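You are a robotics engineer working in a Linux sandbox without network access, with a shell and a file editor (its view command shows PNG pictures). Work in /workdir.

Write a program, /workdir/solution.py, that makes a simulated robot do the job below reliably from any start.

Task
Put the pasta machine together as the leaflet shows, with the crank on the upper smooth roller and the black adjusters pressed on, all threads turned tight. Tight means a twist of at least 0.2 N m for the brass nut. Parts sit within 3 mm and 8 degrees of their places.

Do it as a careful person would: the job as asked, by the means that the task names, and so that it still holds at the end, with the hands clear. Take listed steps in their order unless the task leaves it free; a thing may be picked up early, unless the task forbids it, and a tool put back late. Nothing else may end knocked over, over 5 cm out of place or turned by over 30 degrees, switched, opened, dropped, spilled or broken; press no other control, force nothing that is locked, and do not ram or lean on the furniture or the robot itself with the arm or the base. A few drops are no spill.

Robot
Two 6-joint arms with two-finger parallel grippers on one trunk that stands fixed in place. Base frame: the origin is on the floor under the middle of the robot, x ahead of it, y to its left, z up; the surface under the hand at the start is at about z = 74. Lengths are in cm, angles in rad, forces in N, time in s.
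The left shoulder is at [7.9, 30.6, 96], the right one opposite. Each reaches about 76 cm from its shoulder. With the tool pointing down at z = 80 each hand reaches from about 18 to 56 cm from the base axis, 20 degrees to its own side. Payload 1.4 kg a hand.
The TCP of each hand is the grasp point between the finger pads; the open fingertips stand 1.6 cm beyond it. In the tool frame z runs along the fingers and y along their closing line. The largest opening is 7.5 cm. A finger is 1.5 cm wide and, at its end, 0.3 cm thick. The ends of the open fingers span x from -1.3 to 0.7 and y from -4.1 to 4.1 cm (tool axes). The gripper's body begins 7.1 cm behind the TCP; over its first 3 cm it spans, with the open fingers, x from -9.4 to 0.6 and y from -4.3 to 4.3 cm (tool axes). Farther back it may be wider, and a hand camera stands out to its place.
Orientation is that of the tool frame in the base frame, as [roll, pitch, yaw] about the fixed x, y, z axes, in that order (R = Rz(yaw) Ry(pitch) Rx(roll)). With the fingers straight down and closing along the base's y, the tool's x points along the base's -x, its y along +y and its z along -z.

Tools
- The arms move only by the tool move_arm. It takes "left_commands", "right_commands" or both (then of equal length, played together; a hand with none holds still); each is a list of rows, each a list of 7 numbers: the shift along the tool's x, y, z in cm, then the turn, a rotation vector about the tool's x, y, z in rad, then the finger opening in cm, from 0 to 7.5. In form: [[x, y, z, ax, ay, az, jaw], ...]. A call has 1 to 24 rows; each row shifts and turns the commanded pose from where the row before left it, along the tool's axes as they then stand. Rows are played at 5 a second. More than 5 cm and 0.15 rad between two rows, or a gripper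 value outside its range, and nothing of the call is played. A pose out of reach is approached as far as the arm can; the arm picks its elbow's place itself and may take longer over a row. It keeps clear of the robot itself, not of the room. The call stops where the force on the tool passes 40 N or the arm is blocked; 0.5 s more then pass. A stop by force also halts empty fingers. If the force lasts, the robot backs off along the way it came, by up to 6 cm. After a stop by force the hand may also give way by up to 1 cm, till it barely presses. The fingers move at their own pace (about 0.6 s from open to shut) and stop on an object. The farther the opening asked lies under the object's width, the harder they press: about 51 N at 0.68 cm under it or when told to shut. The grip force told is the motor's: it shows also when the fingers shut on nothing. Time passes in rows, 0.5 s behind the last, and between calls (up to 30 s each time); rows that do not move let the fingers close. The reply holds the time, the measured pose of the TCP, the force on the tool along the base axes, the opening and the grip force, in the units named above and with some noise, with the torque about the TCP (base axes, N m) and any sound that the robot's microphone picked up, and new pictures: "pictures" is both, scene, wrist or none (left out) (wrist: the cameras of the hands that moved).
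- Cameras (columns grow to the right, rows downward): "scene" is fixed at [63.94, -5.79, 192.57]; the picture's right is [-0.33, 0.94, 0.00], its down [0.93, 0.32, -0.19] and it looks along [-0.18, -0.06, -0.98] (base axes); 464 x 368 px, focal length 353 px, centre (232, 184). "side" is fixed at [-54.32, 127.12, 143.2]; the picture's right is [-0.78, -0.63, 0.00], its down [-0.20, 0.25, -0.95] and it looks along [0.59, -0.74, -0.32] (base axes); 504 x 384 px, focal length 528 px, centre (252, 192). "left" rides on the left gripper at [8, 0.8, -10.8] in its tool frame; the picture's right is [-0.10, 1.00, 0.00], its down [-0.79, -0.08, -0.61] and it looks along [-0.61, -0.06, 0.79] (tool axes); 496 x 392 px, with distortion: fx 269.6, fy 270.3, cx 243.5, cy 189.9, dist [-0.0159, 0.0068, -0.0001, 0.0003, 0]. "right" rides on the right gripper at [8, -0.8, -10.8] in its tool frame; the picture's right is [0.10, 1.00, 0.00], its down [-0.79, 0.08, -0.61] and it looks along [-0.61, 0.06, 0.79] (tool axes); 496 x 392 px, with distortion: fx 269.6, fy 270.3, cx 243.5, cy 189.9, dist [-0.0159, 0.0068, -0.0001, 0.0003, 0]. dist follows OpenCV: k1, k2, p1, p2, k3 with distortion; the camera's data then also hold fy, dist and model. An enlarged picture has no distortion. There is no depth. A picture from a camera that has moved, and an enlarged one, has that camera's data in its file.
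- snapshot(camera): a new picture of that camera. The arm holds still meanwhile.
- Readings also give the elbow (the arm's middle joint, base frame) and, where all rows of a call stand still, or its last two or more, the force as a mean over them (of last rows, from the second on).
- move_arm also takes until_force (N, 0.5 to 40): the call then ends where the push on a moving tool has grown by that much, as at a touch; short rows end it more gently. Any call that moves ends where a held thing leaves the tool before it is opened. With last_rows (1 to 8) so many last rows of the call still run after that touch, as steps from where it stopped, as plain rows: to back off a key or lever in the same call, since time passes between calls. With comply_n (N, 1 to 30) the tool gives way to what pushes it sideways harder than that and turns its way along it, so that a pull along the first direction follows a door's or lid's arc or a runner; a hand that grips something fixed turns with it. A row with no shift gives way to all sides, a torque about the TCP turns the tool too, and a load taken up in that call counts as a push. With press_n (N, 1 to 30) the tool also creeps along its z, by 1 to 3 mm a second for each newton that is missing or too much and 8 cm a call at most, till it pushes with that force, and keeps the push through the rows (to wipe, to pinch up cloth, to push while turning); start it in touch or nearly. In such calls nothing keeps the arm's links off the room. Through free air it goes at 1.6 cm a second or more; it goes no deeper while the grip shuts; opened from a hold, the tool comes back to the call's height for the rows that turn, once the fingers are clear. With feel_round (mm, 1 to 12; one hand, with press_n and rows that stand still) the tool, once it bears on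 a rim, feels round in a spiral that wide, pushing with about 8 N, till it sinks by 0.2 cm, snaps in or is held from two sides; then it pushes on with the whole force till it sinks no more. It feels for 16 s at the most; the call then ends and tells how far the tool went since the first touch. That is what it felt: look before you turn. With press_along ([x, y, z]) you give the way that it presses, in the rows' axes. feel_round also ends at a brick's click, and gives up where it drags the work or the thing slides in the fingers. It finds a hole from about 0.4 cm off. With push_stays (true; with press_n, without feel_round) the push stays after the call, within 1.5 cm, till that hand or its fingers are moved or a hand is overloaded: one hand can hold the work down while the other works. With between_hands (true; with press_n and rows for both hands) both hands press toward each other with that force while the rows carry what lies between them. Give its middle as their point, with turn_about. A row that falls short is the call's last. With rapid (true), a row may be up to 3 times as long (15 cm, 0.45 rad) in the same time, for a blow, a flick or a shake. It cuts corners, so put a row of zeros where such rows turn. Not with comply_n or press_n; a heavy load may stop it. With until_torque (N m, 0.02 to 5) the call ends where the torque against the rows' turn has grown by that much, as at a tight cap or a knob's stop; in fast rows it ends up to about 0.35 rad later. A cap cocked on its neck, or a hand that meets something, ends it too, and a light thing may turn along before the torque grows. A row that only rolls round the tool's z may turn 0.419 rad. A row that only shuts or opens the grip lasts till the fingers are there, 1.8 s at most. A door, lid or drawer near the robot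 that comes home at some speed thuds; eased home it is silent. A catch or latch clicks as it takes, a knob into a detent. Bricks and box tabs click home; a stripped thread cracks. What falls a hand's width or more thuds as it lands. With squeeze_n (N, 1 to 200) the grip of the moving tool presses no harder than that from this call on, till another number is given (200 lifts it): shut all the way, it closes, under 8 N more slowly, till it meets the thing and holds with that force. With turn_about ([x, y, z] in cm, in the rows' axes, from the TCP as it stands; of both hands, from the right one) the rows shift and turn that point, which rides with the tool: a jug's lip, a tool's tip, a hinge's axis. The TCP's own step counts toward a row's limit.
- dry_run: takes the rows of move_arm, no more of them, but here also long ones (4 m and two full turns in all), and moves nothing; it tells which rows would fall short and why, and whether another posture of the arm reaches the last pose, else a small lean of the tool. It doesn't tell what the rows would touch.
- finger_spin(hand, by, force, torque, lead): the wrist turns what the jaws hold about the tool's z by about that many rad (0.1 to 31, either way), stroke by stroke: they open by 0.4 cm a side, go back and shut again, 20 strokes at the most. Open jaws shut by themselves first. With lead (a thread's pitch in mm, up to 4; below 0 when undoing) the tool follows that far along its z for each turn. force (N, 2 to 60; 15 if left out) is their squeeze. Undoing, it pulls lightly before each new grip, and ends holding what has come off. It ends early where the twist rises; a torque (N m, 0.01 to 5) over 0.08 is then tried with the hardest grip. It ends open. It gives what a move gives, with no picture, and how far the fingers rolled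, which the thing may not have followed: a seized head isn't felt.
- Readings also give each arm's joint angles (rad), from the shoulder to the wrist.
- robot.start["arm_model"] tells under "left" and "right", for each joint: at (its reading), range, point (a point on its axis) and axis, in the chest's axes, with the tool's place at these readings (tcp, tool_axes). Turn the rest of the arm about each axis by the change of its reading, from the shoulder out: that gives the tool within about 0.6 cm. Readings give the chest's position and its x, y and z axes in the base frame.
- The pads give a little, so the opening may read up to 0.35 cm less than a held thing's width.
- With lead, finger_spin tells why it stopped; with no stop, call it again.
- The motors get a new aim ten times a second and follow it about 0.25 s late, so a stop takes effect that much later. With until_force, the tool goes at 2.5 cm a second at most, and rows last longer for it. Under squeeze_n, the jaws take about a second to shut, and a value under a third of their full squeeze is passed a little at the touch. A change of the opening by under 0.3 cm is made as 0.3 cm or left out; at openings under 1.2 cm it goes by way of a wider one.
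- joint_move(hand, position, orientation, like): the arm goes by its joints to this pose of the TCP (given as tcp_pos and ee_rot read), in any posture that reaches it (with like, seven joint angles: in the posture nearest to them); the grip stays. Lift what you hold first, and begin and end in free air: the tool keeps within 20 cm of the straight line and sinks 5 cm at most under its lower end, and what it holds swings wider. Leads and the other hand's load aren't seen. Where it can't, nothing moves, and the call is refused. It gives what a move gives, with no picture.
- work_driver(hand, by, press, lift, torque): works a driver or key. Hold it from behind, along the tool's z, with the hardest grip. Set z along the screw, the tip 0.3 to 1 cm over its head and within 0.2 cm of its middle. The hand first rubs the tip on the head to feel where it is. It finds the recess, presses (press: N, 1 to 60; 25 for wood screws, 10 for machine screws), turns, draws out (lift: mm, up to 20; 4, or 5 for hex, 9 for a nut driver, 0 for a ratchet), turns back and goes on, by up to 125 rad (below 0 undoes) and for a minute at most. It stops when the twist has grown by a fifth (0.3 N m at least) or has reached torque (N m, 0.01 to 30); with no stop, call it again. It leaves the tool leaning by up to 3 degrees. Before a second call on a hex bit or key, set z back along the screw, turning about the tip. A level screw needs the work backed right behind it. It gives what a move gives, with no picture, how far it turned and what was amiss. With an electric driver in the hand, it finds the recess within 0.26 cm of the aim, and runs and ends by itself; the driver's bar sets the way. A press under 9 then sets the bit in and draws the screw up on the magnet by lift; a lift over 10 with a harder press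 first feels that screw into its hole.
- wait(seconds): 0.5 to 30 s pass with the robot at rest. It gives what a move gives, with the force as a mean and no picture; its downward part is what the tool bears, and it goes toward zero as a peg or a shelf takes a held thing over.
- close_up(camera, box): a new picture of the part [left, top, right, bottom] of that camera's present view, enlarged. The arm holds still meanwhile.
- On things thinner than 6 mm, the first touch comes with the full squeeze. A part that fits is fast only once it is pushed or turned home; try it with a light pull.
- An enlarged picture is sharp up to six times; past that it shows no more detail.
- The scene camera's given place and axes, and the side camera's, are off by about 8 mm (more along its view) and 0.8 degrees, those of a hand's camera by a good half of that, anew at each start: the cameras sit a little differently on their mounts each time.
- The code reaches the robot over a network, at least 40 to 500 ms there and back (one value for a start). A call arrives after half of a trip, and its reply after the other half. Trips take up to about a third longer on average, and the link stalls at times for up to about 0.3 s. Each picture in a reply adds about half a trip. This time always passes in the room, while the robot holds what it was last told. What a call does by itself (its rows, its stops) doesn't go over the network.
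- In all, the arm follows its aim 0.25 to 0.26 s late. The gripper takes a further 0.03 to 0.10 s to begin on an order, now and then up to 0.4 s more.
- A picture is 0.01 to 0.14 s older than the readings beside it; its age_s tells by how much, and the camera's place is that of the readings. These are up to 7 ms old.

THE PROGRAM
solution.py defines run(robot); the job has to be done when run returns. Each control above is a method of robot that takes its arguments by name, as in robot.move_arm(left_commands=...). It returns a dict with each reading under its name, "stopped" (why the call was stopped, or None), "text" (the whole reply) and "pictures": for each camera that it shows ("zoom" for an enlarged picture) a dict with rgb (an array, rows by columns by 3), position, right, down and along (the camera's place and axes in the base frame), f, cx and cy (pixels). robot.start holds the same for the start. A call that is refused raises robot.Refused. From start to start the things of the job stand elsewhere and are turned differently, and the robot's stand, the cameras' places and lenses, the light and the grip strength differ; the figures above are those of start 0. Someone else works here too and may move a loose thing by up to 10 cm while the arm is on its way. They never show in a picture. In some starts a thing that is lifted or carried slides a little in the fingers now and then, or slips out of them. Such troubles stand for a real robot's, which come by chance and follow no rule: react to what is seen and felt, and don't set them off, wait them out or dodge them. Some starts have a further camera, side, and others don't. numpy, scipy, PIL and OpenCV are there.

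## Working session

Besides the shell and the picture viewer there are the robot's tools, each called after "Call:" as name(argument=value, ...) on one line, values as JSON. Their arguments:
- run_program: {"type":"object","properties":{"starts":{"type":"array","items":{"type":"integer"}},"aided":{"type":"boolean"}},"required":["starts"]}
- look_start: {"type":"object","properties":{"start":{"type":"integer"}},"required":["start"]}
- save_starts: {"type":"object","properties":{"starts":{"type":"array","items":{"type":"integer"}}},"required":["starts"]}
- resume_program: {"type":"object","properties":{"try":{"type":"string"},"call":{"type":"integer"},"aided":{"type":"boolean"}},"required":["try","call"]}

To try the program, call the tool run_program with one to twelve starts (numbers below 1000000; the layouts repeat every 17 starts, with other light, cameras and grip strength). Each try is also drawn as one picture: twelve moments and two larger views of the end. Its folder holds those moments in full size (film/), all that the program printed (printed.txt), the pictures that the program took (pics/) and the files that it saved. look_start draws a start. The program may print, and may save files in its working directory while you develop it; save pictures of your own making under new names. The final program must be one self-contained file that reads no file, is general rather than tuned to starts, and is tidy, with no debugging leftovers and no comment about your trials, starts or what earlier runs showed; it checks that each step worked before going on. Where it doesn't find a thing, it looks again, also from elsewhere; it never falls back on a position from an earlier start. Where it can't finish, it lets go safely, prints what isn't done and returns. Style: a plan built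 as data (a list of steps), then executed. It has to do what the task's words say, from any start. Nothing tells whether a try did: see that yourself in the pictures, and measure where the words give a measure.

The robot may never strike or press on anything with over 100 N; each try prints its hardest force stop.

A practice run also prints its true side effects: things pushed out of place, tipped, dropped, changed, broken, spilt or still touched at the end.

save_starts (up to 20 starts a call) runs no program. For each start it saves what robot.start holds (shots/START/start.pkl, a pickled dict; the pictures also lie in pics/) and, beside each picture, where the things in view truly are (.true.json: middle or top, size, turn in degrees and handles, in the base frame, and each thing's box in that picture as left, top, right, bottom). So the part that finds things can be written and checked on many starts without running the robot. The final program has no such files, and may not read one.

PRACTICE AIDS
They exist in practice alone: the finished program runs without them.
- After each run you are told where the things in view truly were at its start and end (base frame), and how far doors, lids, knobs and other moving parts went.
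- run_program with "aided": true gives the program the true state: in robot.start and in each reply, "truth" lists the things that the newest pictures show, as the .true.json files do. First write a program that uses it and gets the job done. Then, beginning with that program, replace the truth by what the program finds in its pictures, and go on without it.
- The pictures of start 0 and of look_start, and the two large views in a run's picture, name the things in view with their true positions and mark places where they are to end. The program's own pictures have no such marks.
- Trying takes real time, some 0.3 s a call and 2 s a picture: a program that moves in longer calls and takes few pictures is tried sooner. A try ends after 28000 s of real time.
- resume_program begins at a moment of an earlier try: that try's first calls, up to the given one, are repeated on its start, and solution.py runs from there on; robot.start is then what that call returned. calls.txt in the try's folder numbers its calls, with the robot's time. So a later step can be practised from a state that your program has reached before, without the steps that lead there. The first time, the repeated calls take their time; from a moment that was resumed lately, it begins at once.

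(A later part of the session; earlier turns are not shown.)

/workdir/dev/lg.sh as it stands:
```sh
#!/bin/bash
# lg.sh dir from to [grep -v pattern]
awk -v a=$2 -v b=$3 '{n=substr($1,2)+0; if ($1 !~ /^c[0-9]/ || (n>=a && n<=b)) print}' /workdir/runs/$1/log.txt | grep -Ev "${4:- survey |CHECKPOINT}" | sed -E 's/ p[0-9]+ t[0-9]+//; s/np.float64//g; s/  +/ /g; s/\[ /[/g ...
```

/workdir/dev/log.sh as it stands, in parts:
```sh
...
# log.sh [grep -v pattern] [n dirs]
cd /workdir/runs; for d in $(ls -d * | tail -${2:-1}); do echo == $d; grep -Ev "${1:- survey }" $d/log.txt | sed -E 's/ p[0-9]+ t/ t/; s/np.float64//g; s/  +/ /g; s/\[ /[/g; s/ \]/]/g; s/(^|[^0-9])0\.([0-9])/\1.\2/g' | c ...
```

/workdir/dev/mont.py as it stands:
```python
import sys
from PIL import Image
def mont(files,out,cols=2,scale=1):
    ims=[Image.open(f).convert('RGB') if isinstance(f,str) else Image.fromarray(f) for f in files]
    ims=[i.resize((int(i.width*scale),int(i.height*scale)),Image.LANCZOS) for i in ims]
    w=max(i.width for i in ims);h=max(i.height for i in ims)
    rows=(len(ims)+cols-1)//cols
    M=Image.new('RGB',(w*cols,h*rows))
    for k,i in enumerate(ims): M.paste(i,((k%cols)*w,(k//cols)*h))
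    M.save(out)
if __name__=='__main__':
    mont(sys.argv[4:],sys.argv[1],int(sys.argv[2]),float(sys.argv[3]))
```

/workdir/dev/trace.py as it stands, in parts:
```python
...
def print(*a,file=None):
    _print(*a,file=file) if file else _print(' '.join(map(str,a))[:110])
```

```bash
cd /workdir; grep -E "TROUBLE|LOST|DROP|TEXT|STEP" runs/046_start76/log.txt | cut -c1-150 | head -24; n=$(grep -m1 TROUBLE runs/046_start76/log.txt | cut -d' ' -f1 | tr -d c); bash dev/lg.sh 046_start76 $((n-32)) $((n+45)) | cut -c1-150 | head -70
```

```text
c0 p0 t0 STEP find the parts
c50 p42 t33 STEP learn the errors of the arms
c80 p54 t115 STEP bring the base within reach
c159 p102 t222 STEP gather the far parts
c159 p102 t222 STEP fit the side frame at the crank end
c185 p108 t269 STEP fit the side frame at the guard end
c196 p112 t288 TROUBLE the machine is not where it was 
c197 p112 t290 STEP fit the side frame at the guard end
c201 p115 t293 TROUBLE the machine is not where it was 
c268 p162 t381 STEP fit the side frame at the guard end
c278 p166 t401 TROUBLE the machine is not where it was 
c347 p213 t489 STEP fit the side frame at the guard end
c357 p217 t509 TROUBLE the machine is not where it was 
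c425 p264 t598 STEP fit the side frame at the guard end
c437 p268 t619 TROUBLE the machine is not where it was 
c504 p315 t703 STEP fit the side frame at the guard end
c514 p319 t724 TROUBLE the machine is not where it was 
c168 held side frame support .83 seen 210 [.34 -.02 -.05] [.16 1.09 -.06] width 1.38
c170 sight right support .89 seen 69 strain .0 [-0. 0. 0.] [.01 -0. 0.]
c170 sight right support .89 seen 69 strain .0 [-.02 .01 .01] [.04 -.02 -.01]
c171 sight None support .86 seen 760 strain .1 [-.01 .02 0.] [-.01 0. -0.]
c171 held side frame support .85 seen 207 [.02 0. -.02] [-.03 -.37 -.09] width 1.38
c171 approach room [.28 2.95] [1.08 .67] [-.17 .03 13.53] [.84 .28 .24]
c172 move 12.7 [0. 0. 0.] .0 -> [.05 .1 12.99] [.22 .13 -.15] [.1, -.2, -1.7]
c173 move [12.3 10.6] [0. 0. 0.] .0 -> [.03 -.1 11.84] [.32 .16 .11] [-2.2, -.3, 9.3]
c174 sight right support .92 seen 90 strain .2 [.01 .01 .01] [.04 -.06 0.]
c174 held side frame support .84 seen 208 [0. -.02 -.01] [.08 .05 -.11] width 1.38
c174 held side frame support .84 seen 207 [.01 -.01 .13] [.06 .13 -.15] width 1.38
c174 in touch [.03 -.14 11.89] [.23 .07 .2]
c175 move 13.0 [-.02 .09 0.] -.0 -> [-.06 .1 13.28] [.42 .18 .25] [-2.7, -1.3, -3.2]
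c176 move [12.3 10.6] [-.02 .09 0.] -.0 -> [.09 .23 10.63] [.16 -.11 -.05] [.0, .8, -1.8]
c177 move 7.134152146803615 [0. 0. 0.] .0 -> [.02 .15 7.25] [.08 -.21 -.17] [.7, -.4, -1.3]
c178 move 3.745484794150932 [0. 0. 0.] .0 -> [-.04 .11 3.77] [.28 -.06 -.17] [.5, .4, -1.7]
c179 move 1.3199999999999998 [0. 0. 0.] .0 -> [.05 .14 1.5] [.26 .08 -.36] [.2, .4, -2.4]
c180 move [.92 -.78] [0. 0. 0.] .0 -> [-.03 .16 -.14] [.33 .11 .06] [.0, -.8, 4.3]
c181 move -1.2 [-.01 .08 0.] .0 -> [-.04 .21 -.23] [.36 .18 -.01] [-1.5, -1.9, 10.0]
c185 measure side frame support .81 seen 252 [-.01 0. -.14] [-.36 -.15 .1]
c185 STEP fit the side frame at the guard end
c188 rivals [((.86), (.75), .0, 0)]
c188 thing side frame score .95 [.3 -0. -.11] turn 2.2 [58.32 -25.98 79.63]
c188 pick right side frame off .38 2.2 room 2.95 margin 1.08
c193 held side frame support .94 seen 133 [.1 -.01 -.11] [.18 -.1 -.41] width 1.38
c195 sight right support .00 seen 0 strain .0 [-0. 0. 0.] [0. 0. 0.]
c195 sight right support .00 seen 0 strain .0 [-0. 0. 0.] [0. 0. 0.]
c196 sight None support .46 seen 520 strain .1 [.01 .01 -0.] [-0. 0. .01]
c196 sight None support .47 seen 520 strain .0 [-.05 -.12 0.] [0. 0. .22]
c196 TROUBLE the machine is not where it was 
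c197 STEP fit the side frame at the guard end
c198 held side frame support .89 seen 133 [.02 .01 .04] [-.08 .28 .01] width 1.38
c200 sight right support .00 seen 0 strain .0 [0. 0. 0.] [0. 0. 0.]
c200 sight right support .00 seen 0 strain .0 [0. 0. 0.] [0. 0. 0.]
c201 sight None support .46 seen 523 strain .1 [.01 0. -0.] [-0. 0. .01]
c201 sight None support .46 seen 524 strain .0 [-.07 -.14 0.] [0. 0. .27]
c201 TROUBLE the machine is not where it was 
c204 held side frame support .93 seen 142 [.02 -.01 -.03] [.19 .11 -.1] width 1.38
c206 put side frame [-.24 -.25 -.29]
c225 sight None support .81 seen 988 strain .3 [.06 .05 -.01] [-.03 .02 0.]
c241 sight None support .81 seen 988 strain .2 [.04 .03 -0.] [-.02 .02 0.]
```

```bash
cd /workdir; python3 dev/mont.py /tmp/m.png 2 0.8 runs/046_start76/ov/0196_machine.jpg runs/046_start76/ov/0195_machine.jpg; sed -n '/^class Arm/,$p' src/i_arm.py | sed -n '1,90p'
```

```text
class Arm:
    """One arm: where it truly is, and commands that take it to true poses in spite of friction."""

    def __init__(self, robot, hand, calibration):
        self.robot, self.hand, self.calibration = robot, hand, calibration
        self.kin, self.friction = Kinematics(robot.start, hand), Friction()
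        self.command = read_pose(robot.start, hand)
        self.lens = robot.start["pictures"][hand]
        self.stated_mount = inv(self.command) @ camera_pose(self.lens)
        self.jaw, self.load, self.adrift, self.calls, self.heard = WIDEST, 0.0, True, 0, ""
        self.held, self.hold, self.gripped, self.partner = None, None, None, None
        self.note(robot.start)

    def note(self, reply):
        """Takes in the readings of a reply; pose and joint readings together are steadier than either."""
        q, T = read_joints(reply, self.hand), read_pose(reply, self.hand)
        weights = np.repeat([1 / 0.01, 1 / 1e-3], 3)
        J = self.kin.jacobian(q, T[:3, 3]) * weights[:, None]
        self.read = q + np.linalg.solve(J.T @ J + np.eye(6) / 0.4e-3 ** 2, J.T @ (weights * offset_of(T, self.kin.forward(q))))
        self.width, self.reply = reply[self.hand + "_grip_width"], reply
        self.aim = self.kin.solve(self.command)[0][0]
        self.torque = self.kin.holding_torque(self.read) + STIFFNESS * (self.aim - self.read)

    @property
    def q(self):
        return self.read + self.calibration.error(self.hand, self.torque)

    @property
    def tool(self):
        return self.kin.forward(self.q)

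    @property
    def mount(self):
        return self.calibration.mount(self.hand, self.stated_mount)

    @property
    def camera(self):
        return self.tool @ self.mount

    @property
    def grasp(self):
        """The held thing's pose in the tool frame."""
        return self.mount @ self.hold

    def solids(self):
        """Shapes and poses of the hand, its wrist and what it holds."""
        held = [(self.held.shape, self.tool @ self.grasp)] if self.held else []
        return [(hand_shape(self.width), self.tool), (WRIST, self.tool)] + held

    def lowest(self, tools, openings):
        """The height of the hand's lowest point at each of these tool poses."""
        balls = hand_balls(0, self.stated_mount[1, 3])
        heights = tools[:, 2, :3] @ balls[:, :3].T - balls[:, 3]
        fingers = heights[:, :2 * len(FINGER)].min(1) - np.abs(tools[:, 2, 1]) * openings / 2
        return tools[:, 2, 3] + np.minimum(fingers, heights[:, 2 * len(FINGER):].min(1))

    def balls(self, tools, opening):
        """Centres (n, balls, 3) and radii of the balls that fill hand and arm at these tool poses."""
        tools, own = np.reshape(tools, (-1, 4, 4)), hand_balls(opening, self.stated_mount[1, 3])
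        elbow, wrist, centre = np.moveaxis(self.kin.solve(tools)[2], 1, 0)
        links = [a + s * (b - a) for a, b in ((self.kin.root + 0 * elbow, elbow), (elbow, wrist)) for s in np.linspace(0.2, 1, 5)]
        links = np.stack(links + [(wrist + centre) / 2], 1)
        hand = own[:, :3] @ tools[:, :3, :3].transpose(0, 2, 1) + tools[:, None, :3, 3]
        return np.concatenate([hand, links], 1), np.concatenate([own[:, 3], np.full(links.shape[1], LINK_RADIUS)])

    def torque_for(self, q, force, point=None):
        """Joint torques with which the hand pushes with this force (N) at a point of the tool frame."""
        at = apply(self.kin.forward(q), (0, 0, 0) if point is None else point)
        return self.kin.jacobian(q, at)[:3].T @ force / 100

    def aims(self, path, force=(0, 0, 0), point=None):
        """Commanded joint angles that make the true ones follow a path, and the way each joint is last driven."""
        stuck, way, aims = self.q, np.zeros(6), []
        for q in path:
            driven = np.abs(q - stuck) > 0.0008
            way = np.where(driven, np.sign(q - stuck), way)
            stuck = np.where(driven, q, stuck)
            own = self.kin.holding_torque(q)
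            extra = self.torque_for(q, EZ * self.load) + self.torque_for(q, np.array(force, float), point)
            lead = self.friction.lead(way, own + extra) + extra / STIFFNESS
            aims.append(stuck - self.calibration.error(self.hand, own + STIFFNESS * lead) + lead)
        return aims, way

    def rows(self, aims):
        """Rows that lead the commanded pose through these joint angles."""
        rows = []
        for q in aims:
            start, goal = self.command, self.kin.forward(np.clip(q, self.kin.least, self.kin.limits[:, 1]))
            distance, angle = gap(start, goal)
            count = math.ceil(max(distance / 4.9, angle / 0.147, 1e-6))
```

View /tmp/m.png

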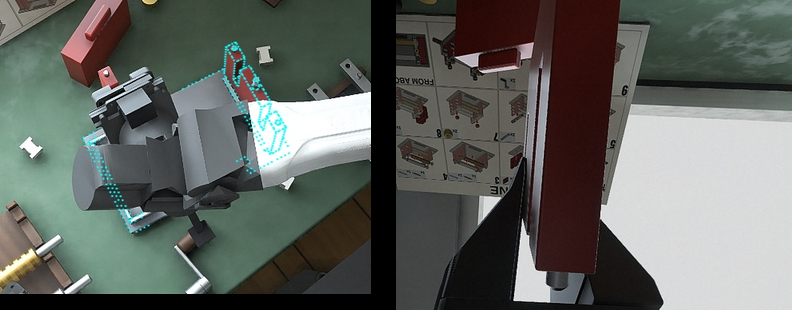

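```bash
cd /workdir; sed -n '/^class View/,/^def stitch/p' src/e_view.py | head -110; sed -n '/^def align/,/^$/p' src/e_view.py; cat src/d_tool.py
```

```text
class View:
    """One picture as a pinhole image, with the camera's pose as it is believed to be."""

    BINS = 12

    def __init__(self, picture, T=None):
        self.rgb = np.ascontiguousarray(picture["rgb"][:, :, :3])
        self.f = np.array([picture["f"], picture.get("fy", picture["f"])], float)
        self.c = np.array([picture["cx"], picture["cy"]], float) - 0.5
        if np.any(picture.get("dist", 0)):
            K = np.array([[self.f[0], 0, self.c[0]], [0, self.f[1], self.c[1]], [0, 0, 1]])
            self.rgb = cv2.undistort(self.rgb, K, np.array(picture["dist"], float))
        self.size = np.array(self.rgb.shape[1::-1])
        self.stated = camera_pose(picture)
        self.T = self.stated if T is None else T
        self.maps, self.paints, self.changed = {}, None, np.False_

    @property
    def tones(self):
        if "tones" not in self.maps:
            r, g, b = cv2.split(np.log(cv2.GaussianBlur(self.rgb.astype(np.float32), (0, 0), 0.8) + 14))
            self.maps["tones"] = cv2.merge([(r + g + b) / 3, 1.3 * (r - g), 0.7 * ((r + g) / 2 - b)])
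        return self.maps["tones"]

    def crop(self, point, radius, most=math.inf):
        """The part of the picture round a point, shrunk to at most `most` pixels per cm."""
        scale, middle = self.scale(point), self.project(point)
        low = np.clip(np.round(middle - radius * scale), 0, self.size - 16).astype(int)
        high = np.clip(np.round(middle + radius * scale), low + 16, self.size).astype(int)
        part = copy.copy(self)
        part.size = np.maximum(np.round((high - low) * min(1.0, most / scale)), 8).astype(int)
        factor = part.size / (high - low)
        cut = lambda image: cv2.resize(image[low[1]:high[1], low[0]:high[0]], tuple(part.size), interpolation=cv2.INTER_AREA)
        part.rgb, part.maps = cut(self.rgb), {}
        part.paints = None if self.paints is None else np.array([cut(layer) for layer in self.paints])
        part.f, part.c = self.f * factor, (self.c - low + 0.5) * factor - 0.5
        return part

    def project(self, points):
        local = (np.asarray(points, float) - self.T[:3, 3]) @ self.T[:3, :3]
        return local[..., :2] / np.maximum(local[..., 2:], 0.5) * self.f + self.c

    def inside(self, pixels, border=3):
        return ((pixels > border) & (pixels < self.size - 1 - border)).all(-1)

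    def marks(self, mask, points):
        """A mask's values where the picture shows these points."""
        x, y = np.clip(self.project(points), 0, self.size - 1).astype(int).T
        return mask[y, x]

    def rays(self, pixels):
        flat = (np.asarray(pixels, float) - self.c) / self.f
        return np.concatenate([flat, np.ones_like(flat[..., :1])], -1) @ self.T[:3, :3].T

    def on_level(self, pixels, z):
        rays = self.rays(pixels)
        return self.T[:3, 3] + rays * ((z - self.T[2, 3]) / rays[..., 2:])

    def scale(self, point):
        """Pixels per cm at a point."""
        return self.f[0] / max(1.0, (point - self.T[:3, 3]) @ self.T[:3, 2])

    def mask(self, placed):
        out = np.zeros(self.size[::-1], np.uint8)
        for shape, T in placed:
            for hull in shape.hulls:
                pixels = np.clip(self.project(apply(T, hull)), -2000, 2000)
                cv2.fillConvexPoly(out, cv2.convexHull(np.round(pixels * 8).astype(np.int32)), 1, cv2.LINE_8, 3)
        return out > 0

    def visible(self, shape, T, blockers, most=700, border=3):
        """Edge points of a shape (own frame) that this picture should show."""
        edges = shape.contour(apply(inv(T), self.T[:3, 3]))
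        points = apply(T, edges[:, :3])
        pixels = self.project(points)
        run = np.linalg.norm(self.project(points + 0.1 * edges[:, 3:] @ T[:3, :3].T) - pixels, axis=1) * 10
        keep = self.inside(pixels, border) & ((points - self.T[:3, 3]) @ self.T[:3, 2] > 2)
        share = np.minimum(1, run * shape.spacing / 3.0) * keep
        share *= min(1.0, 1.6 * most / max(share.sum(), 1))
        keep = np.diff(np.floor(np.cumsum(share)), prepend=0) > 0
        edges, points = edges[keep], points[keep]
        return edges[~blockers.hidden(self.T[:3, 3], points)]

    def normals(self, points, directions):
        pixels = self.project(points)
        along = unit(self.project(points + 0.02 * directions) - pixels)
        return pixels, along[:, ::-1] * (-1, 1)

    def edge_profile(self, pixels, normals, reach):
        """Edge strength across each point at whole-pixel steps from -reach to reach."""
        steps = np.arange(-reach - 1, reach + 2)
        along = normals[:, ::-1] * (1, -1)
        line = pixels[:, None] + steps[None, :, None] * normals[:, None]
        side = [cv2.remap(self.tones, (line + k * along[:, None]).astype(np.float32), None, cv2.INTER_LINEAR,
                          borderMode=cv2.BORDER_REPLICATE) for k in (-1.5, 0, 1.5)]
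        mean = sum(side) / 3
        across = np.linalg.norm(mean[:, 2:] - mean[:, :-2], axis=2) / 2
        lengthwise = np.linalg.norm(side[2] - side[0], axis=2)[:, 1:-1] / 3
        return np.maximum(across - 0.8 * lengthwise, 0)

    def match(self, pixels, normals, reach):
        """For each point the offset to the likeliest edge across it, and how clear that edge is (0..1)."""
        strength = self.edge_profile(pixels, normals, reach + 1)
        before, here, after = strength[:, :-2], strength[:, 1:-1], strength[:, 2:]
        place = np.arange(-reach, reach + 1) + np.clip(0.5 * (before - after) / np.minimum(before - 2 * here + after, -1e-6), -0.5, 0.5)
        clear = np.maximum(here - 0.008, 0) * (here >= before) * (here > after)
        clear = clear / (clear + 0.035)
        best = np.argmax(clear * np.exp(-1.5 * (place / reach) ** 2), 1)
        rows = np.arange(len(pixels))
        return place[rows, best], clear[rows, best]
def align(view, camera, marks, hiding):
    """Moves a camera till known bodies lie on its picture; gives how well they do, and on how many points."""
    def outcome(T, reaches):
        view.T = camera.T = T
        fit([(view, camera)], marks + hiding, reaches)
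        seen = sum(b.seen for b in marks)
        support = sum(b.support * b.seen for b in marks) / max(seen, 1)
        return support - 0.002 * camera.strain, support, seen, camera.T, camera.cov

# ---------------------------------------------------------------- the gripper

FIN_Z = (-4.8, -4.0, -3.0, -2.0, -1.0, 0.0, 1.6)
FIN_BACK = (-8.6, -6.4, -4.9, -3.8, -2.9, -2.0, -0.6)
FIN_THICK = (2.9, 2.4, 1.9, 1.35, 0.85, 0.5, 0.3)
FIN_FRONT, WIDEST, LINK_RADIUS = 0.65, 7.5, 4.8


def finger_balls():
    """Balls (x, y, z, radius) that fill one finger, with its inner face at y = 0."""
    balls = []
    for z in (1.45, 0.95, 0.35, -0.35, -1.15, -2.05, -3.05, -4.2):
        radius = np.interp(z, FIN_Z, FIN_THICK) / 2
        front, back = FIN_FRONT - radius, np.interp(z, FIN_Z, FIN_BACK) + radius
        balls += [(x, radius, z, radius) for x in np.linspace(back, front, 1 + math.ceil((front - back) / max(0.6, 1.5 * radius)))]
    return np.array(balls)


FINGER = finger_balls()
PALM = np.array([(x, y, -7.2, 1.45) for x in np.linspace(-8.3, -0.6, 5) for y in np.linspace(-3.2, 3.2, 4)]
                + [(-4.4, 0, -10.5, 3.3), (-4.4, 0, -13.5, 3.4), (-4.4, 0, -16.6, 3.9)] + [(x, 0, -12.3, 1.0) for x in (0, 2, 4, 6)])
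WRIST = Shape().block((-8.6, -0.2), (-4.2, 4.2), (-26, -8.3)).block((-0.2, 10), (-2, 2), (-13.6, -10.4)).finish()


def hand_shape(opening):
    """The gripper as it hides things from its own camera."""
    s = Shape().block((-9.4, 0.6), (-4.4, 4.4), (-8.3, -6.1))
    levels = (1.7, 0.8, 0.0, -1.0, -2.0, -3.0, -4.0, -6.2)
    for front, rear in zip(levels, levels[1:]):
        for side in (-1, 1):
            across = side * (opening / 2 - 0.08), side * (opening / 2 + np.interp(rear, FIN_Z, FIN_THICK) + 0.1)
            s.block((np.interp(rear, FIN_Z, FIN_BACK), FIN_FRONT + 0.1), across, (rear, front))
    return s.finish()


def hand_balls(opening, camera_y=0.0):
    right = FINGER + (0, opening / 2, 0, 0)
    return np.vstack([right, right * (1, -1, 1, 1), PALM, (8.5, camera_y, -11.8, 1.55)])
```

```bash
cd /workdir; for s in 77 78 79 81 82; do echo == $s; grep -E "TROUBLE|LOST|DROP" runs/046_start$s/log.txt | sed -E 's/ p[0-9]+ t[0-9]+//' | cut -c1-110 | awk '{k=$2$3$4$5$6$7; if (k!=p) print; p=k}'; done
```

```text
== 77
c256 LOST smooth roller [39.   40.76 80.01]
c256 TROUBLE the smooth roller slipped out of the fingers 
c374 TROUBLE the lower smooth roller does not go in 
c421 LOST smooth roller [54.15 15.47 89.5 ]
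c421 TROUBLE the smooth roller slipped out of the fingers 
c501 DROP ribbed roller 12 18
c504 LOST ribbed roller [38.91  3.17 98.34]
c514 TROUBLE the lower ribbed roller is not in its place 
c571 TROUBLE the fingers missed the ribbed roller 
c603 TROUBLE the ribbed roller is not where it was 
c709 DROP ribbed roller 10 11
c712 LOST ribbed roller [39.2   1.29 88.36]
c786 DROP slide block 14 14
c789 LOST slide block [39.61 10.23 86.75]
c839 TROUBLE the fingers missed the slide block 
c920 LOST top bar [ 39.5  -25.42  79.93]
c920 TROUBLE the top bar slipped out of the fingers 
c1035 TROUBLE the fingers missed the top bar 
c1051 TROUBLE no hand can get at the top bar 
== 78
c307 DROP smooth roller 19 20
c310 LOST smooth roller [46.82  0.13 88.77]
c415 DROP slide block 6 14
c418 LOST slide block [38.63 13.15 88.99]
c418 TROUBLE the slide block slipped out of the fingers 
c541 DROP top bar 7 16
c544 LOST top bar [45.68 -8.66 92.49]
c544 TROUBLE the top bar slipped out of the fingers 
c576 TROUBLE the fingers missed the top bar 
c764 TROUBLE the top bar at the crank end does not go in 
c844 DROP brass nut 8 10
c847 LOST brass nut [44.34 10.09 90.02]
c857 TROUBLE the brass nut at the guard end is not in its place 
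c1091 TROUBLE no hand can get at the brass nut 
== 79
c393 DROP top bar 6 16
c396 LOST top bar [ 50.68 -29.01  87.11]
c396 TROUBLE the top bar slipped out of the fingers 
c420 TROUBLE the fingers missed the top bar 
c547 LOST top bar [ 44.72 -24.48  85.01]
c547 TROUBLE the top bar slipped out of the fingers 
c590 TROUBLE the top bar is not where it was 
c744 TROUBLE the top bar at the crank end does not go in 
c790 LOST top bar [ 60.28 -34.55  82.27]
c790 TROUBLE the top bar slipped out of the fingers 
c830 TROUBLE the fingers missed the top bar 
c997 TROUBLE the hand does not settle over the nut 
c1117 DROP brass nut 22 33
c1121 LOST brass nut [41.37 13.44 89.77]
c1121 TROUBLE the brass nut slipped out of the fingers 
c1293 DROP gear guard 2 6
c1296 LOST gear guard [ 43.67 -14.45  87.15]
c1296 TROUBLE the gear guard slipped out of the fingers 
c1425 LOST adjuster [37.82 15.14 78.48]
c1425 TROUBLE the adjuster slipped out of the fingers 
c1509 TROUBLE the adjuster at the crank end does not snap home 
== 81
c402 TROUBLE the side frame at the guard end jams 
c739 DROP top bar 17 21
c742 LOST top bar [43.29  6.48 96.45]
c753 TROUBLE the top bar at the guard end is not in its place 
c768 TROUBLE no hand can get at the top bar 
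== 82
c169 DROP smooth roller 11 16
c172 LOST smooth roller [48.22  1.79 96.05]
c182 TROUBLE the lower smooth roller is not in its place 
c227 TROUBLE no hand can get at the smooth roller 
```

```bash
cd /workdir; bash dev/lg.sh 046_start77 786 880 | grep -v "sight \| move " | cut -c1-150 | head -40; grep -E "survey (slide|top)" runs/046_start77/log.txt | sed -E 's/np.float64//g; s/ p[0-9]+ t[0-9]+//' | tail -12 | cut -c1-170
```

```text
c786 held slide block support .96 seen 155 [.24 -.02 .16] [.26 -.21 -.22] width 2.29
c786 DROP slide block 14 14
c787 TEXT ['heard: thud'] 'thud'
c789 LOST slide block [39.61 10.23 86.75]
c793 measure slide block support .54 seen 113 [-0. -0. -.1] [0. -.03 .03]
c793 STEP fit the front slide block at the crank end
c811 rivals [((.59), (.92), .0, 0), ((.55), (1.0), .0, 0), ((.64), (.98), .0, 1), ((.5), (.82), .0, 2), ((.48), (.9), .0, 2), ((.72), (.52), .0, 3)]
c811 thing slide block score .89 [.05 .08 .03] turn 180.0 [27.46 .57 74.97]
c811 pick right slide block off 3.52 180.0 room -30.02 margin -1.02
c814 rivals [((.87), (.81), .0, 3), ((.69), (.94), .0, 0), ((.68), (1.0), .0, 1), ((.57), (.97), .0, 1), ((.57), (1.0), .0, 2), ((.43), (.49), .0, 2),
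c814 thing slide block score .95 [-.15 -.1 .23] turn .6 [27.31 .47 75.2]
c814 pick left slide block off .29 .6 room .40 margin .21
c820 held slide block support .96 seen 72 [.05 -.02 0.] [.01 .31 -.13] width 2.3
c824 held slide block support .92 seen 81 [-.01 -0. .01] [.04 -.1 -.04] width 2.3
c826 put slide block [.11 .13 -0.]
c831 rivals [((.85), (1.0), .0, 1)]
c831 thing slide block score .85 [-.15 -.07 .02] turn .5 [48.45 48.06 74.94]
c831 pick left slide block off .15 .5 room .42 margin .60
c835 TEXT ['stopped in row 4 (left hand): the held thing left the tool; the commanded pose is now the measured one'] None
c835 stopped left stopped in row 4 (left hand): the held thing left the tool; the commanded pose is now the measured one
c839 TROUBLE the fingers missed the slide block 
c861 STEP fit the front slide block at the crank end
c864 rivals [((.89), (.85), .0, 1), ((.62), (.67), .0, 0), ((.37), (.64), .0, 0), ((.9), (.85), .0, 1), ((.39), (.54), .0, 2), ((.19), (.0), .0, 3), (
c864 thing slide block score .95 [.12 .21 -0.] turn 1.8 [49.84 45.2 74.92]
c864 pick left slide block off .28 1.8 room .61 margin 1.06
c869 held slide block support .93 seen 132 [.1 -.04 .11] [.04 -.16 0.] width 2.31
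c871 held slide block support .92 seen 132 [-.01 -0. 0.] [-.04 .21 .1] width 2.31
c873 put slide block [.04 .08 -.09]
c878 rivals [((.44), (.19), .0, 1)]
c878 thing slide block score .65 [-.07 -.17 .05] turn .3 [40.97 47.92 74.97]
c878 pick left slide block off .19 .3 room .27 margin .74
c938 survey top bar [([39.0, -25.5, 75.1], 109, (0.93)), ([60.1, -9.5, 75.7], 92, (0.9))]
c938 survey slide block []
c1051 survey top bar [([36.2, -1.4, 75.9], -162, (0.63))]
c1051 survey slide block []
c1067 survey top bar [([36.2, -1.4, 75.9], 174, (0.65))]
c1067 survey slide block []
c1094 survey top bar [([36.2, -1.4, 75.9], 170, (0.65))]
c1094 survey slide block []
c1122 survey top bar [([36.2, -1.4, 75.9], 179, (0.66))]
c1122 survey slide block []
c1148 survey top bar [([36.2, -1.4, 75.9], -180, (0.66))]
c1148 survey slide block []
```

```bash
cd /workdir; cat src/m_tpress.py; bash dev/lg.sh 046_start79 1426 1530 | grep -v "sight " | cut -c1-150 | head -60
```

```text
# ---------------------------------------------------------------- pressing push fits home

TIP = np.array([0, 0, 1.6])


def press(arm, tool, way, point, forces):
    """Pushes harder step by step at a pose in touch, till something snaps home; tells whether it did."""
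    for force in forces:
        if "snap" in arm.heard or not arm.glide(tool, free=False, force=force * way, point=point, rest=2):
            break
        trace("  press", force, arm.reply[arm.hand + "_wrist_force"], arm.miss(tool, point))
    return "snap" in arm.heard


def pushing_pose(world, arms, point, way):
    """The arm and the tool pose with which shut fingertips push on a point with least give in the joints."""
    square = Rotation.align_vectors([way], [EZ])[0].as_matrix()
    leans = [np.eye(3)] + [rot(rot(EZ * a * DEG) @ EX * lean * DEG) for lean in (14, 28, 42) for a in range(0, 360, 30)]
    tools = np.array([pose(point, square @ lean @ rot(EZ * a * DEG)) @ shift(*-TIP) for lean in leans for a in range(0, 360, 20)])
    solids, options = world.obstacles(), []
    for arm in arms:
        q, margin, _ = arm.kin.solve(tools)
        margin = np.minimum(margin, arm.kin.margin(tools - pose(STAND_OFF * way) + np.eye(4)))
        chosen = np.flatnonzero(margin > 0.08)
        if len(chosen):
            room = np.minimum(*(clearance(world, arm, tools[chosen] - pose(back * way) + np.eye(4), 0.0, solids) for back in (1.2, STAND_OFF)))
            for k in chosen[room > 0.7]:
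                give = arm.torque_for(q[k], 20 * way, TIP) / STIFFNESS
                pressed = q[k] + 1.5 * give
                free = min(margin[k], (pressed - arm.kin.limits[:, 0]).min(), (arm.kin.limits[:, 1] - pressed).min(), pressed[2] - 0.5)
                if free > 0.03:
                    options.append((30 * np.linalg.norm(give) + 0.35 / free + 3 * (1 - tools[k, :3, 2] @ way), k, arm.hand, give))
    if not options:
        raise Trouble("no hand can get behind the part to push it")
    _, k, hand, give = min(options)
    trace("push pose", hand, tools[k][:3, :3].round(2).tolist(), "give", give, "q", world.arms[hand].kin.solve(tools[k])[0][0])
    return world.arms[hand], tools[k]


def push_in(world, seat, depth, forces):
    """Pushes a seated part along its way in with shut fingertips, this far out from its seat; gives the arm."""
    point, way = seat.T[:3, 3] + depth * seat.out, -seat.out
    arm, tool = pushing_pose(world, world.arms.values(), apply(world.machine, point), world.machine[:3, :3] @ way)
    own = inv(world.machine) @ tool
    travel(world, use(world, arm), world.machine @ moved(own, -STAND_OFF * way), 0.0, rest=2)
    confirm_machine(world, arm)
    arm.reach(world.machine @ moved(own, -0.8 * way), 0.15, TIP)
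    tool, way, arm.heard = world.machine @ moved(own, 0.2 * way), world.machine[:3, :3] @ way, ""
    arm.glide(tool, 0.4, free=False)
    world.filled[seat].snapped = press(arm, tool, way, TIP, forces)
    arm.relax()
    arm.glide(moved(arm.tool, -STAND_OFF * way), 1.2, free=False)
    world.calibration.loosen(0.3, 1.0)
    return arm


def press_home(world, seat):
    """Presses an adjuster on till it snaps."""
    if not world.filled[seat].snapped:
        arm = push_in(world, seat, 3.4, (8, 16, 22, 26, 30, 34, 38))
        if height_in(world, arm, seat, (0.0, *seat.gates)) > 0.25 or not world.filled[seat].snapped:
            raise Trouble(f"{seat.name} does not snap home")


def settle_crank(world, seat):
    """Looks whether the crank has stayed home while it swung down, and else pushes it on."""
    arm = nearest_arm(world, seat)
    for _ in range(3):
        height = height_in(world, arm, seat, (0.0, 0.6, 1.2))
        if height < 0.15:
            return
        arm = push_in(world, seat, 3.2 + max(0.0, height - 0.5), (4, 8))
    raise Trouble(f"{seat.name} does not stay on its axle")
c1442 STEP fit the adjuster at the crank end
c1445 rivals [((.66), (.55), .0, 0), ((.51), (.7), .0, 0), ((.6), (.47), .0, 0), ((.33), (.52), .0, 1), ((.04), (.67), (1.98), 2)]
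c1445 thing adjuster score .81 [-.01 -.01 .03] turn 10.3 [46.26 16.89 74.92]
c1445 pick left adjuster off .19 10.3 room .04 margin .72
c1450 held adjuster support .74 seen 158 [.03 -.01 -.09] [.32 -1.21 .28] width 2.24
c1452 held adjuster support .72 seen 151 [-.02 -0. -.02] [.03 .83 -0.] width 2.24
c1454 put adjuster [.05 .13 .03]
c1459 rivals [((.63), (1.0), .0, 0), ((.78), (1.0), .0, 0), ((.46), (.99), .0, 1), ((.48), (1.0), .0, 2)]
c1459 thing adjuster score .78 [-.94 -.29 .07] turn 10.1 [38.62 47.85 74.96]
c1459 pick left adjuster off 1.24 10.1 room .31 margin .70
c1464 held adjuster support .64 seen 138 [.1 -.05 .09] [.45 -.69 -.04] width 2.27
c1467 held adjuster support .77 seen 128 [-.02 .01 .03] [-.15 -.58 .16] width 2.27
c1469 put adjuster [.14 .18 .16]
c1474 rivals [((.84), (.88), .0, 1)]
c1474 thing adjuster score .89 [.03 .07 .02] turn .7 [42.66 45.25 75.47]
c1474 pick left adjuster off .08 .7 room 1.40 margin .74
c1480 held adjuster support .82 seen 136 [-0. -.03 -0.] [.39 .27 -0.] width 2.24
c1482 held adjuster support .80 seen 97 [-.01 -0. .01] [.07 .4 -0.] width 2.24
c1482 approach room [.88 1.16] [.29 .29] [-.24 .18 2.1] [-.05 -.3 -.24]
c1483 move [1.3 -.4] [0. 0. 0.] .0 -> [.01 -.02 -.03] [.03 -.38 -.01] [-.2, -1.2, 5.9]
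c1484 move -1.2 [.01 -.01 0.] .0 -> [.01 -.03 -.05] [-.13 -.26 -.01] [-1.8, -.4, 12.0]
c1485 press 5 [.6, -1.5, 9.2] [-.02 -0. -.2]
c1486 press 10 [-1.4, -.3, 11.7] [.02 .03 -.18]
c1487 press 15 [-1.5, .9, 17.2] [.03 .07 -.15]
c1488 press 20 [-2.7, .7, 21.3] [-.04 .14 -.29]
c1489 press 24 [-.6, .3, 26.2] [.12 .05 .03]
c1493 measure adjuster support .81 seen 148 [-0. -.01 -.09] [.35 -.28 -0.]
c1493 STEP press home the adjuster at the crank end
c1493 push pose left [[-.55, .82, .13], [.8, .57, -.2], [-.24, -.0, -.97]] give [0. .1 .07 .03 0. 0.] q [.56 .47 1.52 .93 1.47 -.4]
c1500 press 8 [.9, .7, 14.5] [.03 -.01 -.3]
c1501 press 16 [.3, .0, 21.2] [-0. -.07 -.27]
c1502 press 22 [1.1, -.1, 25.8] [.11 -.05 -.24]
c1503 press 26 [-2.4, -.3, 26.4] [.12 -.07 .11]
c1504 press 30 [-.9, .0, 26.8] [.1 -.14 .12]
c1505 press 34 [-.9, -.6, 28.9] [.16 -.03 .17]
c1506 press 38 [-1.0, -.4, 31.3] [.14 -.04 .2]
c1509 measure adjuster support .84 seen 156 [-0. -0. .03] [.16 .03 -0.]
c1509 TROUBLE the adjuster at the crank end does not snap home 
c1524 STEP press home the adjuster at the crank end
c1524 push pose left [[-.57, .81, .14], [.79, .58, -.2], [-.24, -.0, -.97]] give [0. .1 .07 .03 0. 0.] q [.56 .47 1.52 .93 1.48 -.38]
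c1530 press 8 [.4, -.3, 13.4] [.12 -.01 -.28]
```

```bash
cd /workdir; bash dev/lg.sh 046_start79 396 935 | grep -v "sight \| move \|in touch\|TEXT\|stopped" | awk '!/held/ || !h[int(substr($1,2)/25)]++' | cut -c1-130 | head -90; sed -n '/^def bar_shape/,/^$/p' src/d_parts.py
```

```text
c396 LOST top bar [50.68 -29.01 87.11]
c396 TROUBLE the top bar slipped out of the fingers 
c411 STEP fit the top bar at the guard end
c414 rivals [((.69), (1.0), .0, 0)]
c414 thing top bar score .69 [-.27 -.54 1.07] turn 6.0 [40.69 -28.01 76.54]
c414 pick right top bar off 1.43 6.0 room 2.55 margin .96
c420 TROUBLE the fingers missed the top bar 
c447 STEP fit the top bar at the guard end
c450 rivals [((.94), (1.0), .0, 3)]
c450 thing top bar score .94 [.15 -.2 -.09] turn 1.1 [41.3 -27.68 74.74]
c450 pick right top bar off .32 1.1 room -.08 margin .83
c457 TROUBLE the fingers missed the top bar 
c484 STEP fit the top bar at the guard end
c486 rivals [((.85), (.93), .0, 3)]
c486 thing top bar score .87 [.19 -.54 -.05] turn 1.4 [40.8 -27.65 74.48]
c486 pick right top bar off .63 1.4 room .18 margin .36
c492 held top bar support .82 seen 196 [-.01 -.03 .21] [-.03 -.94 -.68] width 1.51
c497 put top bar [.02 .02 .2]
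c504 rivals [((.54), (.36), .0, 4)]
c504 thing top bar score .73 [-.24 -.7 -.08] turn 176.0 [39.29 -35.18 80.27]
c504 pick right top bar off .94 176.0 room 2.95 margin .42
c507 rivals [((.41), (.17), .0, 4), ((.19), (.33), (.5), 0), ((.11), (.0), .0, 0), ((.36), (.5), .0, 1), ((.15), (.22), .0, 1), ((
c507 thing top bar score .61 [-.07 .02 .03] turn .7 [39.22 -35.16 80.3]
c507 pick right top bar off .08 .7 room 2.20 margin .52
c512 held top bar support .85 seen 202 [.02 -.01 -.04] [.06 -.55 -.39] width 1.51
c515 approach room [.05 .37] [1.03 1.07] [.29 -.26 3.83] [-.13 -.37 -.29]
c523 measure top bar support .87 seen 223 [-.03 -0. -.05] [.14 -.4 .08]
c523 STEP fit the top bar at the crank end
c526 rivals [((.89), (1.0), .0, 2), ((.2), (.04), (.15), 0), ((.57), (1.0), .0, 0), ((.88), (1.0), .0, 1), ((.83), (1.0), .0, 1), 
c526 thing top bar score .89 [.33 -.08 .12] turn 2.0 [53.02 -41.82 74.65]
c526 pick right top bar off .39 2.0 room .31 margin .61
c531 held top bar support .89 seen 176 [-.02 .01 .24] [.04 -1.05 .01] width 1.16
c535 put top bar [-.05 -.16 -.04]
c540 rivals [((.84), (1.0), .0, 2)]
c540 thing top bar score .84 [-.03 -.02 -.03] turn 1.1 [42.41 -19.68 74.53]
c540 pick right top bar off .05 1.1 room .13 margin .64
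c547 LOST top bar [44.72 -24.48 85.01]
c547 TROUBLE the top bar slipped out of the fingers 
c565 STEP fit the top bar at the crank end
c568 rivals [((.31), (.01), .0, 2), ((.42), (.25), .0, 0), ((.38), (.2), .0, 0), ((-.09), (.0), (1.39), 1), ((.03), (.0), (.78), 1
c568 thing top bar score .60 [.4 .41 .01] turn 175.8 [39.06 -20.76 75.21]
c568 pick right top bar off 7.35 175.8 room -.21 margin -.07
c570 rivals [((.52), (1.0), .0, 0), ((.54), (1.0), .0, 0), ((.54), (1.0), .0, 0), ((.88), (1.0), .0, 1), ((.88), (1.0), .0, 1), ((
c570 thing top bar score .88 [-.52 -.34 -.43] turn 90.8 [38.54 -21.1 74.78]
c570 pick right top bar off 1.85 90.8 room -3.78 margin -.77
c572 rivals [((.94), (1.0), .0, 1), ((.57), (1.0), .0, 0), ((.56), (1.0), .0, 0), ((.9), (1.0), .0, 1), ((.94), (1.0), .0, 1), ((.
c572 thing top bar score .94 [.05 -.06 .14] turn .8 [38.59 -21.16 74.92]
c572 pick right top bar off .17 .8 room .21 margin .55
c577 held top bar support .97 seen 115 [-.23 0. -.04] [-.05 -1.98 .07] width 1.16
c581 put top bar [.41 .23 .25]
c587 rivals [((.42), (.17), .0, 4), ((.37), (.47), (.17), 0), ((.41), (.5), .0, 0), ((.43), (.71), .0, 1), ((.41), (.64), .0, 2), 
c587 thing top bar score .63 [.35 .94 -.1] turn 179.8 [44.76 -18.34 80.24]
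c587 pick right top bar off 1.37 179.8 room -2.88 margin .13
c590 rivals [((.29), (.81), .0, 4), ((.44), (.92), .0, 0), ((.4), (.91), .0, 0), ((.43), (.96), .0, 1), ((.36), (.77), .0, 1), ((.
c590 thing top bar score .46 [2.89 -5.53 -5.72] turn 137.0 [47.66 -23.87 74.52]
c590 TROUBLE the top bar is not where it was 
c617 STEP fit the top bar at the crank end
c619 rivals [((.84), (.93), .0, 3), ((.79), (1.0), .0, 0), ((.76), (1.0), .0, 0), ((.5), (1.0), .0, 1), ((.22), (.08), .0, 1), ((.
c619 thing top bar score .89 [-.09 -.37 .13] turn 8.1 [43.5 -16.5 75.4]
c619 pick right top bar off .40 8.1 room 1.07 margin .53
c624 held top bar support .89 seen 188 [-.01 .01 .06] [-.18 -.15 -.17] width 1.51
c626 held top bar support .87 seen 188 [.01 .01 .01] [-.02 .15 .1] width 1.51
c628 put top bar [.07 -.05 -.12]
c634 rivals [((.56), (1.0), .0, 3), ((.76), (.91), .0, 0), ((.77), (.91), .0, 0), ((.4), (.87), .0, 1), ((.42), (.92), .0, 1), ((.
c634 thing top bar score .80 [.2 -.14 .3] turn 168.4 [56.26 -48.19 75.45]
c634 pick right top bar off 5.89 168.4 room -27.35 margin -2.80
c636 rivals [((.85), (1.0), .0, 0)]
c636 thing top bar score .85 [.24 0. -.03] turn .3 [56.5 -48.18 75.42]
c636 pick right top bar off .24 .3 room .77 margin .36
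c646 put top bar [-.2 .25 .77]
c652 rivals [((.7), (.93), .0, 0)]
c652 thing top bar score .72 [.11 -.01 .94] turn 179.7 [33.42 -1.26 75.76]
c652 pick left top bar off 1.29 179.7 room 1.11 margin -.39
c655 rivals [((.82), (1.0), .0, 0)]
c655 thing top bar score .82 [-.18 -.01 .09] turn .6 [33.24 -1.27 75.86]
c655 pick right top bar off .19 .6 room 1.09 margin 1.12
c660 held top bar support .80 seen 228 [.17 -.01 .15] [-.26 -.21 -.03] width 1.51
c663 approach room [.11 .89] [.3 .18] [-.05 -.14 3.84] [-.66 -.04 .24]
c676 held top bar support .80 seen 213 [0. -0. .01] [.08 -.02 -.05] width 1.49
c704 held top bar support .79 seen 211 [.03 -0. .03] [.03 1.72 -.03] width 1.49
c725 held top bar support .75 seen 211 [.03 -.01 -.04] [.01 .22 .05] width 1.51
c744 TROUBLE the top bar at the crank end does not go in 
c751 put top bar [.2 -.21 .81]
c779 STEP fit the top bar at the crank end
c782 rivals [((.67), (1.0), (.08), 0)]
c782 thing top bar score .69 [-.15 .02 .51] turn 6.3 [56.05 -48.19 75.35]
c782 pick right top bar off .76 6.3 room .81 margin .94
c787 held top bar support .79 seen 215 [.09 .02 .16] [.23 1.43 -.06] width 1.49
c790 LOST top bar [60.28 -34.55 82.27]
c790 TROUBLE the top bar slipped out of the fingers 
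def bar_shape(wide=0.785, long=6.58, low=0.02, thick=1.18, pin=3.5, pin_r=0.33, pin_top=2.17, bore=0.43, eye=5.7, eye_r=0.35):
    """Origin under the middle hole; the adjuster's pin stands toward +y."""
    s = Shape(0.12).box((-wide, wide), (-long, long), (low, thick)).rod(2, (0, pin), thick, pin_top, pin_r, (False, True))
    for y, radius in ((-eye, eye_r), (0, bore), (eye, eye_r)):
        s.hole(2, (0, y), thick, radius).hole(2, (0, y), 0, radius, -1)
    return s.tint(STEEL, (-0.3, 0.3), (-4.6, -3, -1.3, 1.3, 2.5, 4.6), 0.9).finish()
```

```bash
cd /workdir; grep "survey brass" runs/046_start78/log.txt | tail -2 | cut -c1-150; grep "survey top" runs/046_start81/log.txt | tail -1 | cut -c1-150; python3 - <<E
import cv2,glob
out=[]
for s in (78,81,77):
    f=sorted(glob.glob(f'runs/046_start{s}/ov/*_machine.jpg'))
    big=[x for x in f if cv2.imread(x).shape[1]>1000][-1]
    im=cv2.imread(big); print(big, im.shape); h,w=im.shape[:2]
    out.append(cv2.resize(im[int(.2*h):int(.85*h),int(.2*w):int(.85*w)],(660,520),interpolation=cv2.INTER_AREA))
cv2.imwrite('/tmp/m.png',cv2.hconcat(out))
E
```

```text
c1473 p694 t2185 survey brass nut [([46.3, 13.1, 76.4], -174, np.float64(0.57))]
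c1485 p704 t2193 survey brass nut [([46.3, 13.1, 76.4], -175, np.float64(0.58))]
c862 p280 t1830 survey top bar [([46.5, -21.7, 76.0], -111, np.float64(0.9)), ([46.7, 3.4, 75.9], 100, np.float64(0.89))]
runs/046_start78/ov/1485_machine.jpg (1211, 1526, 3)
runs/046_start81/ov/0862_machine.jpg (1274, 1606, 3)
runs/046_start77/ov/1148_machine.jpg (1202, 1516, 3)
```

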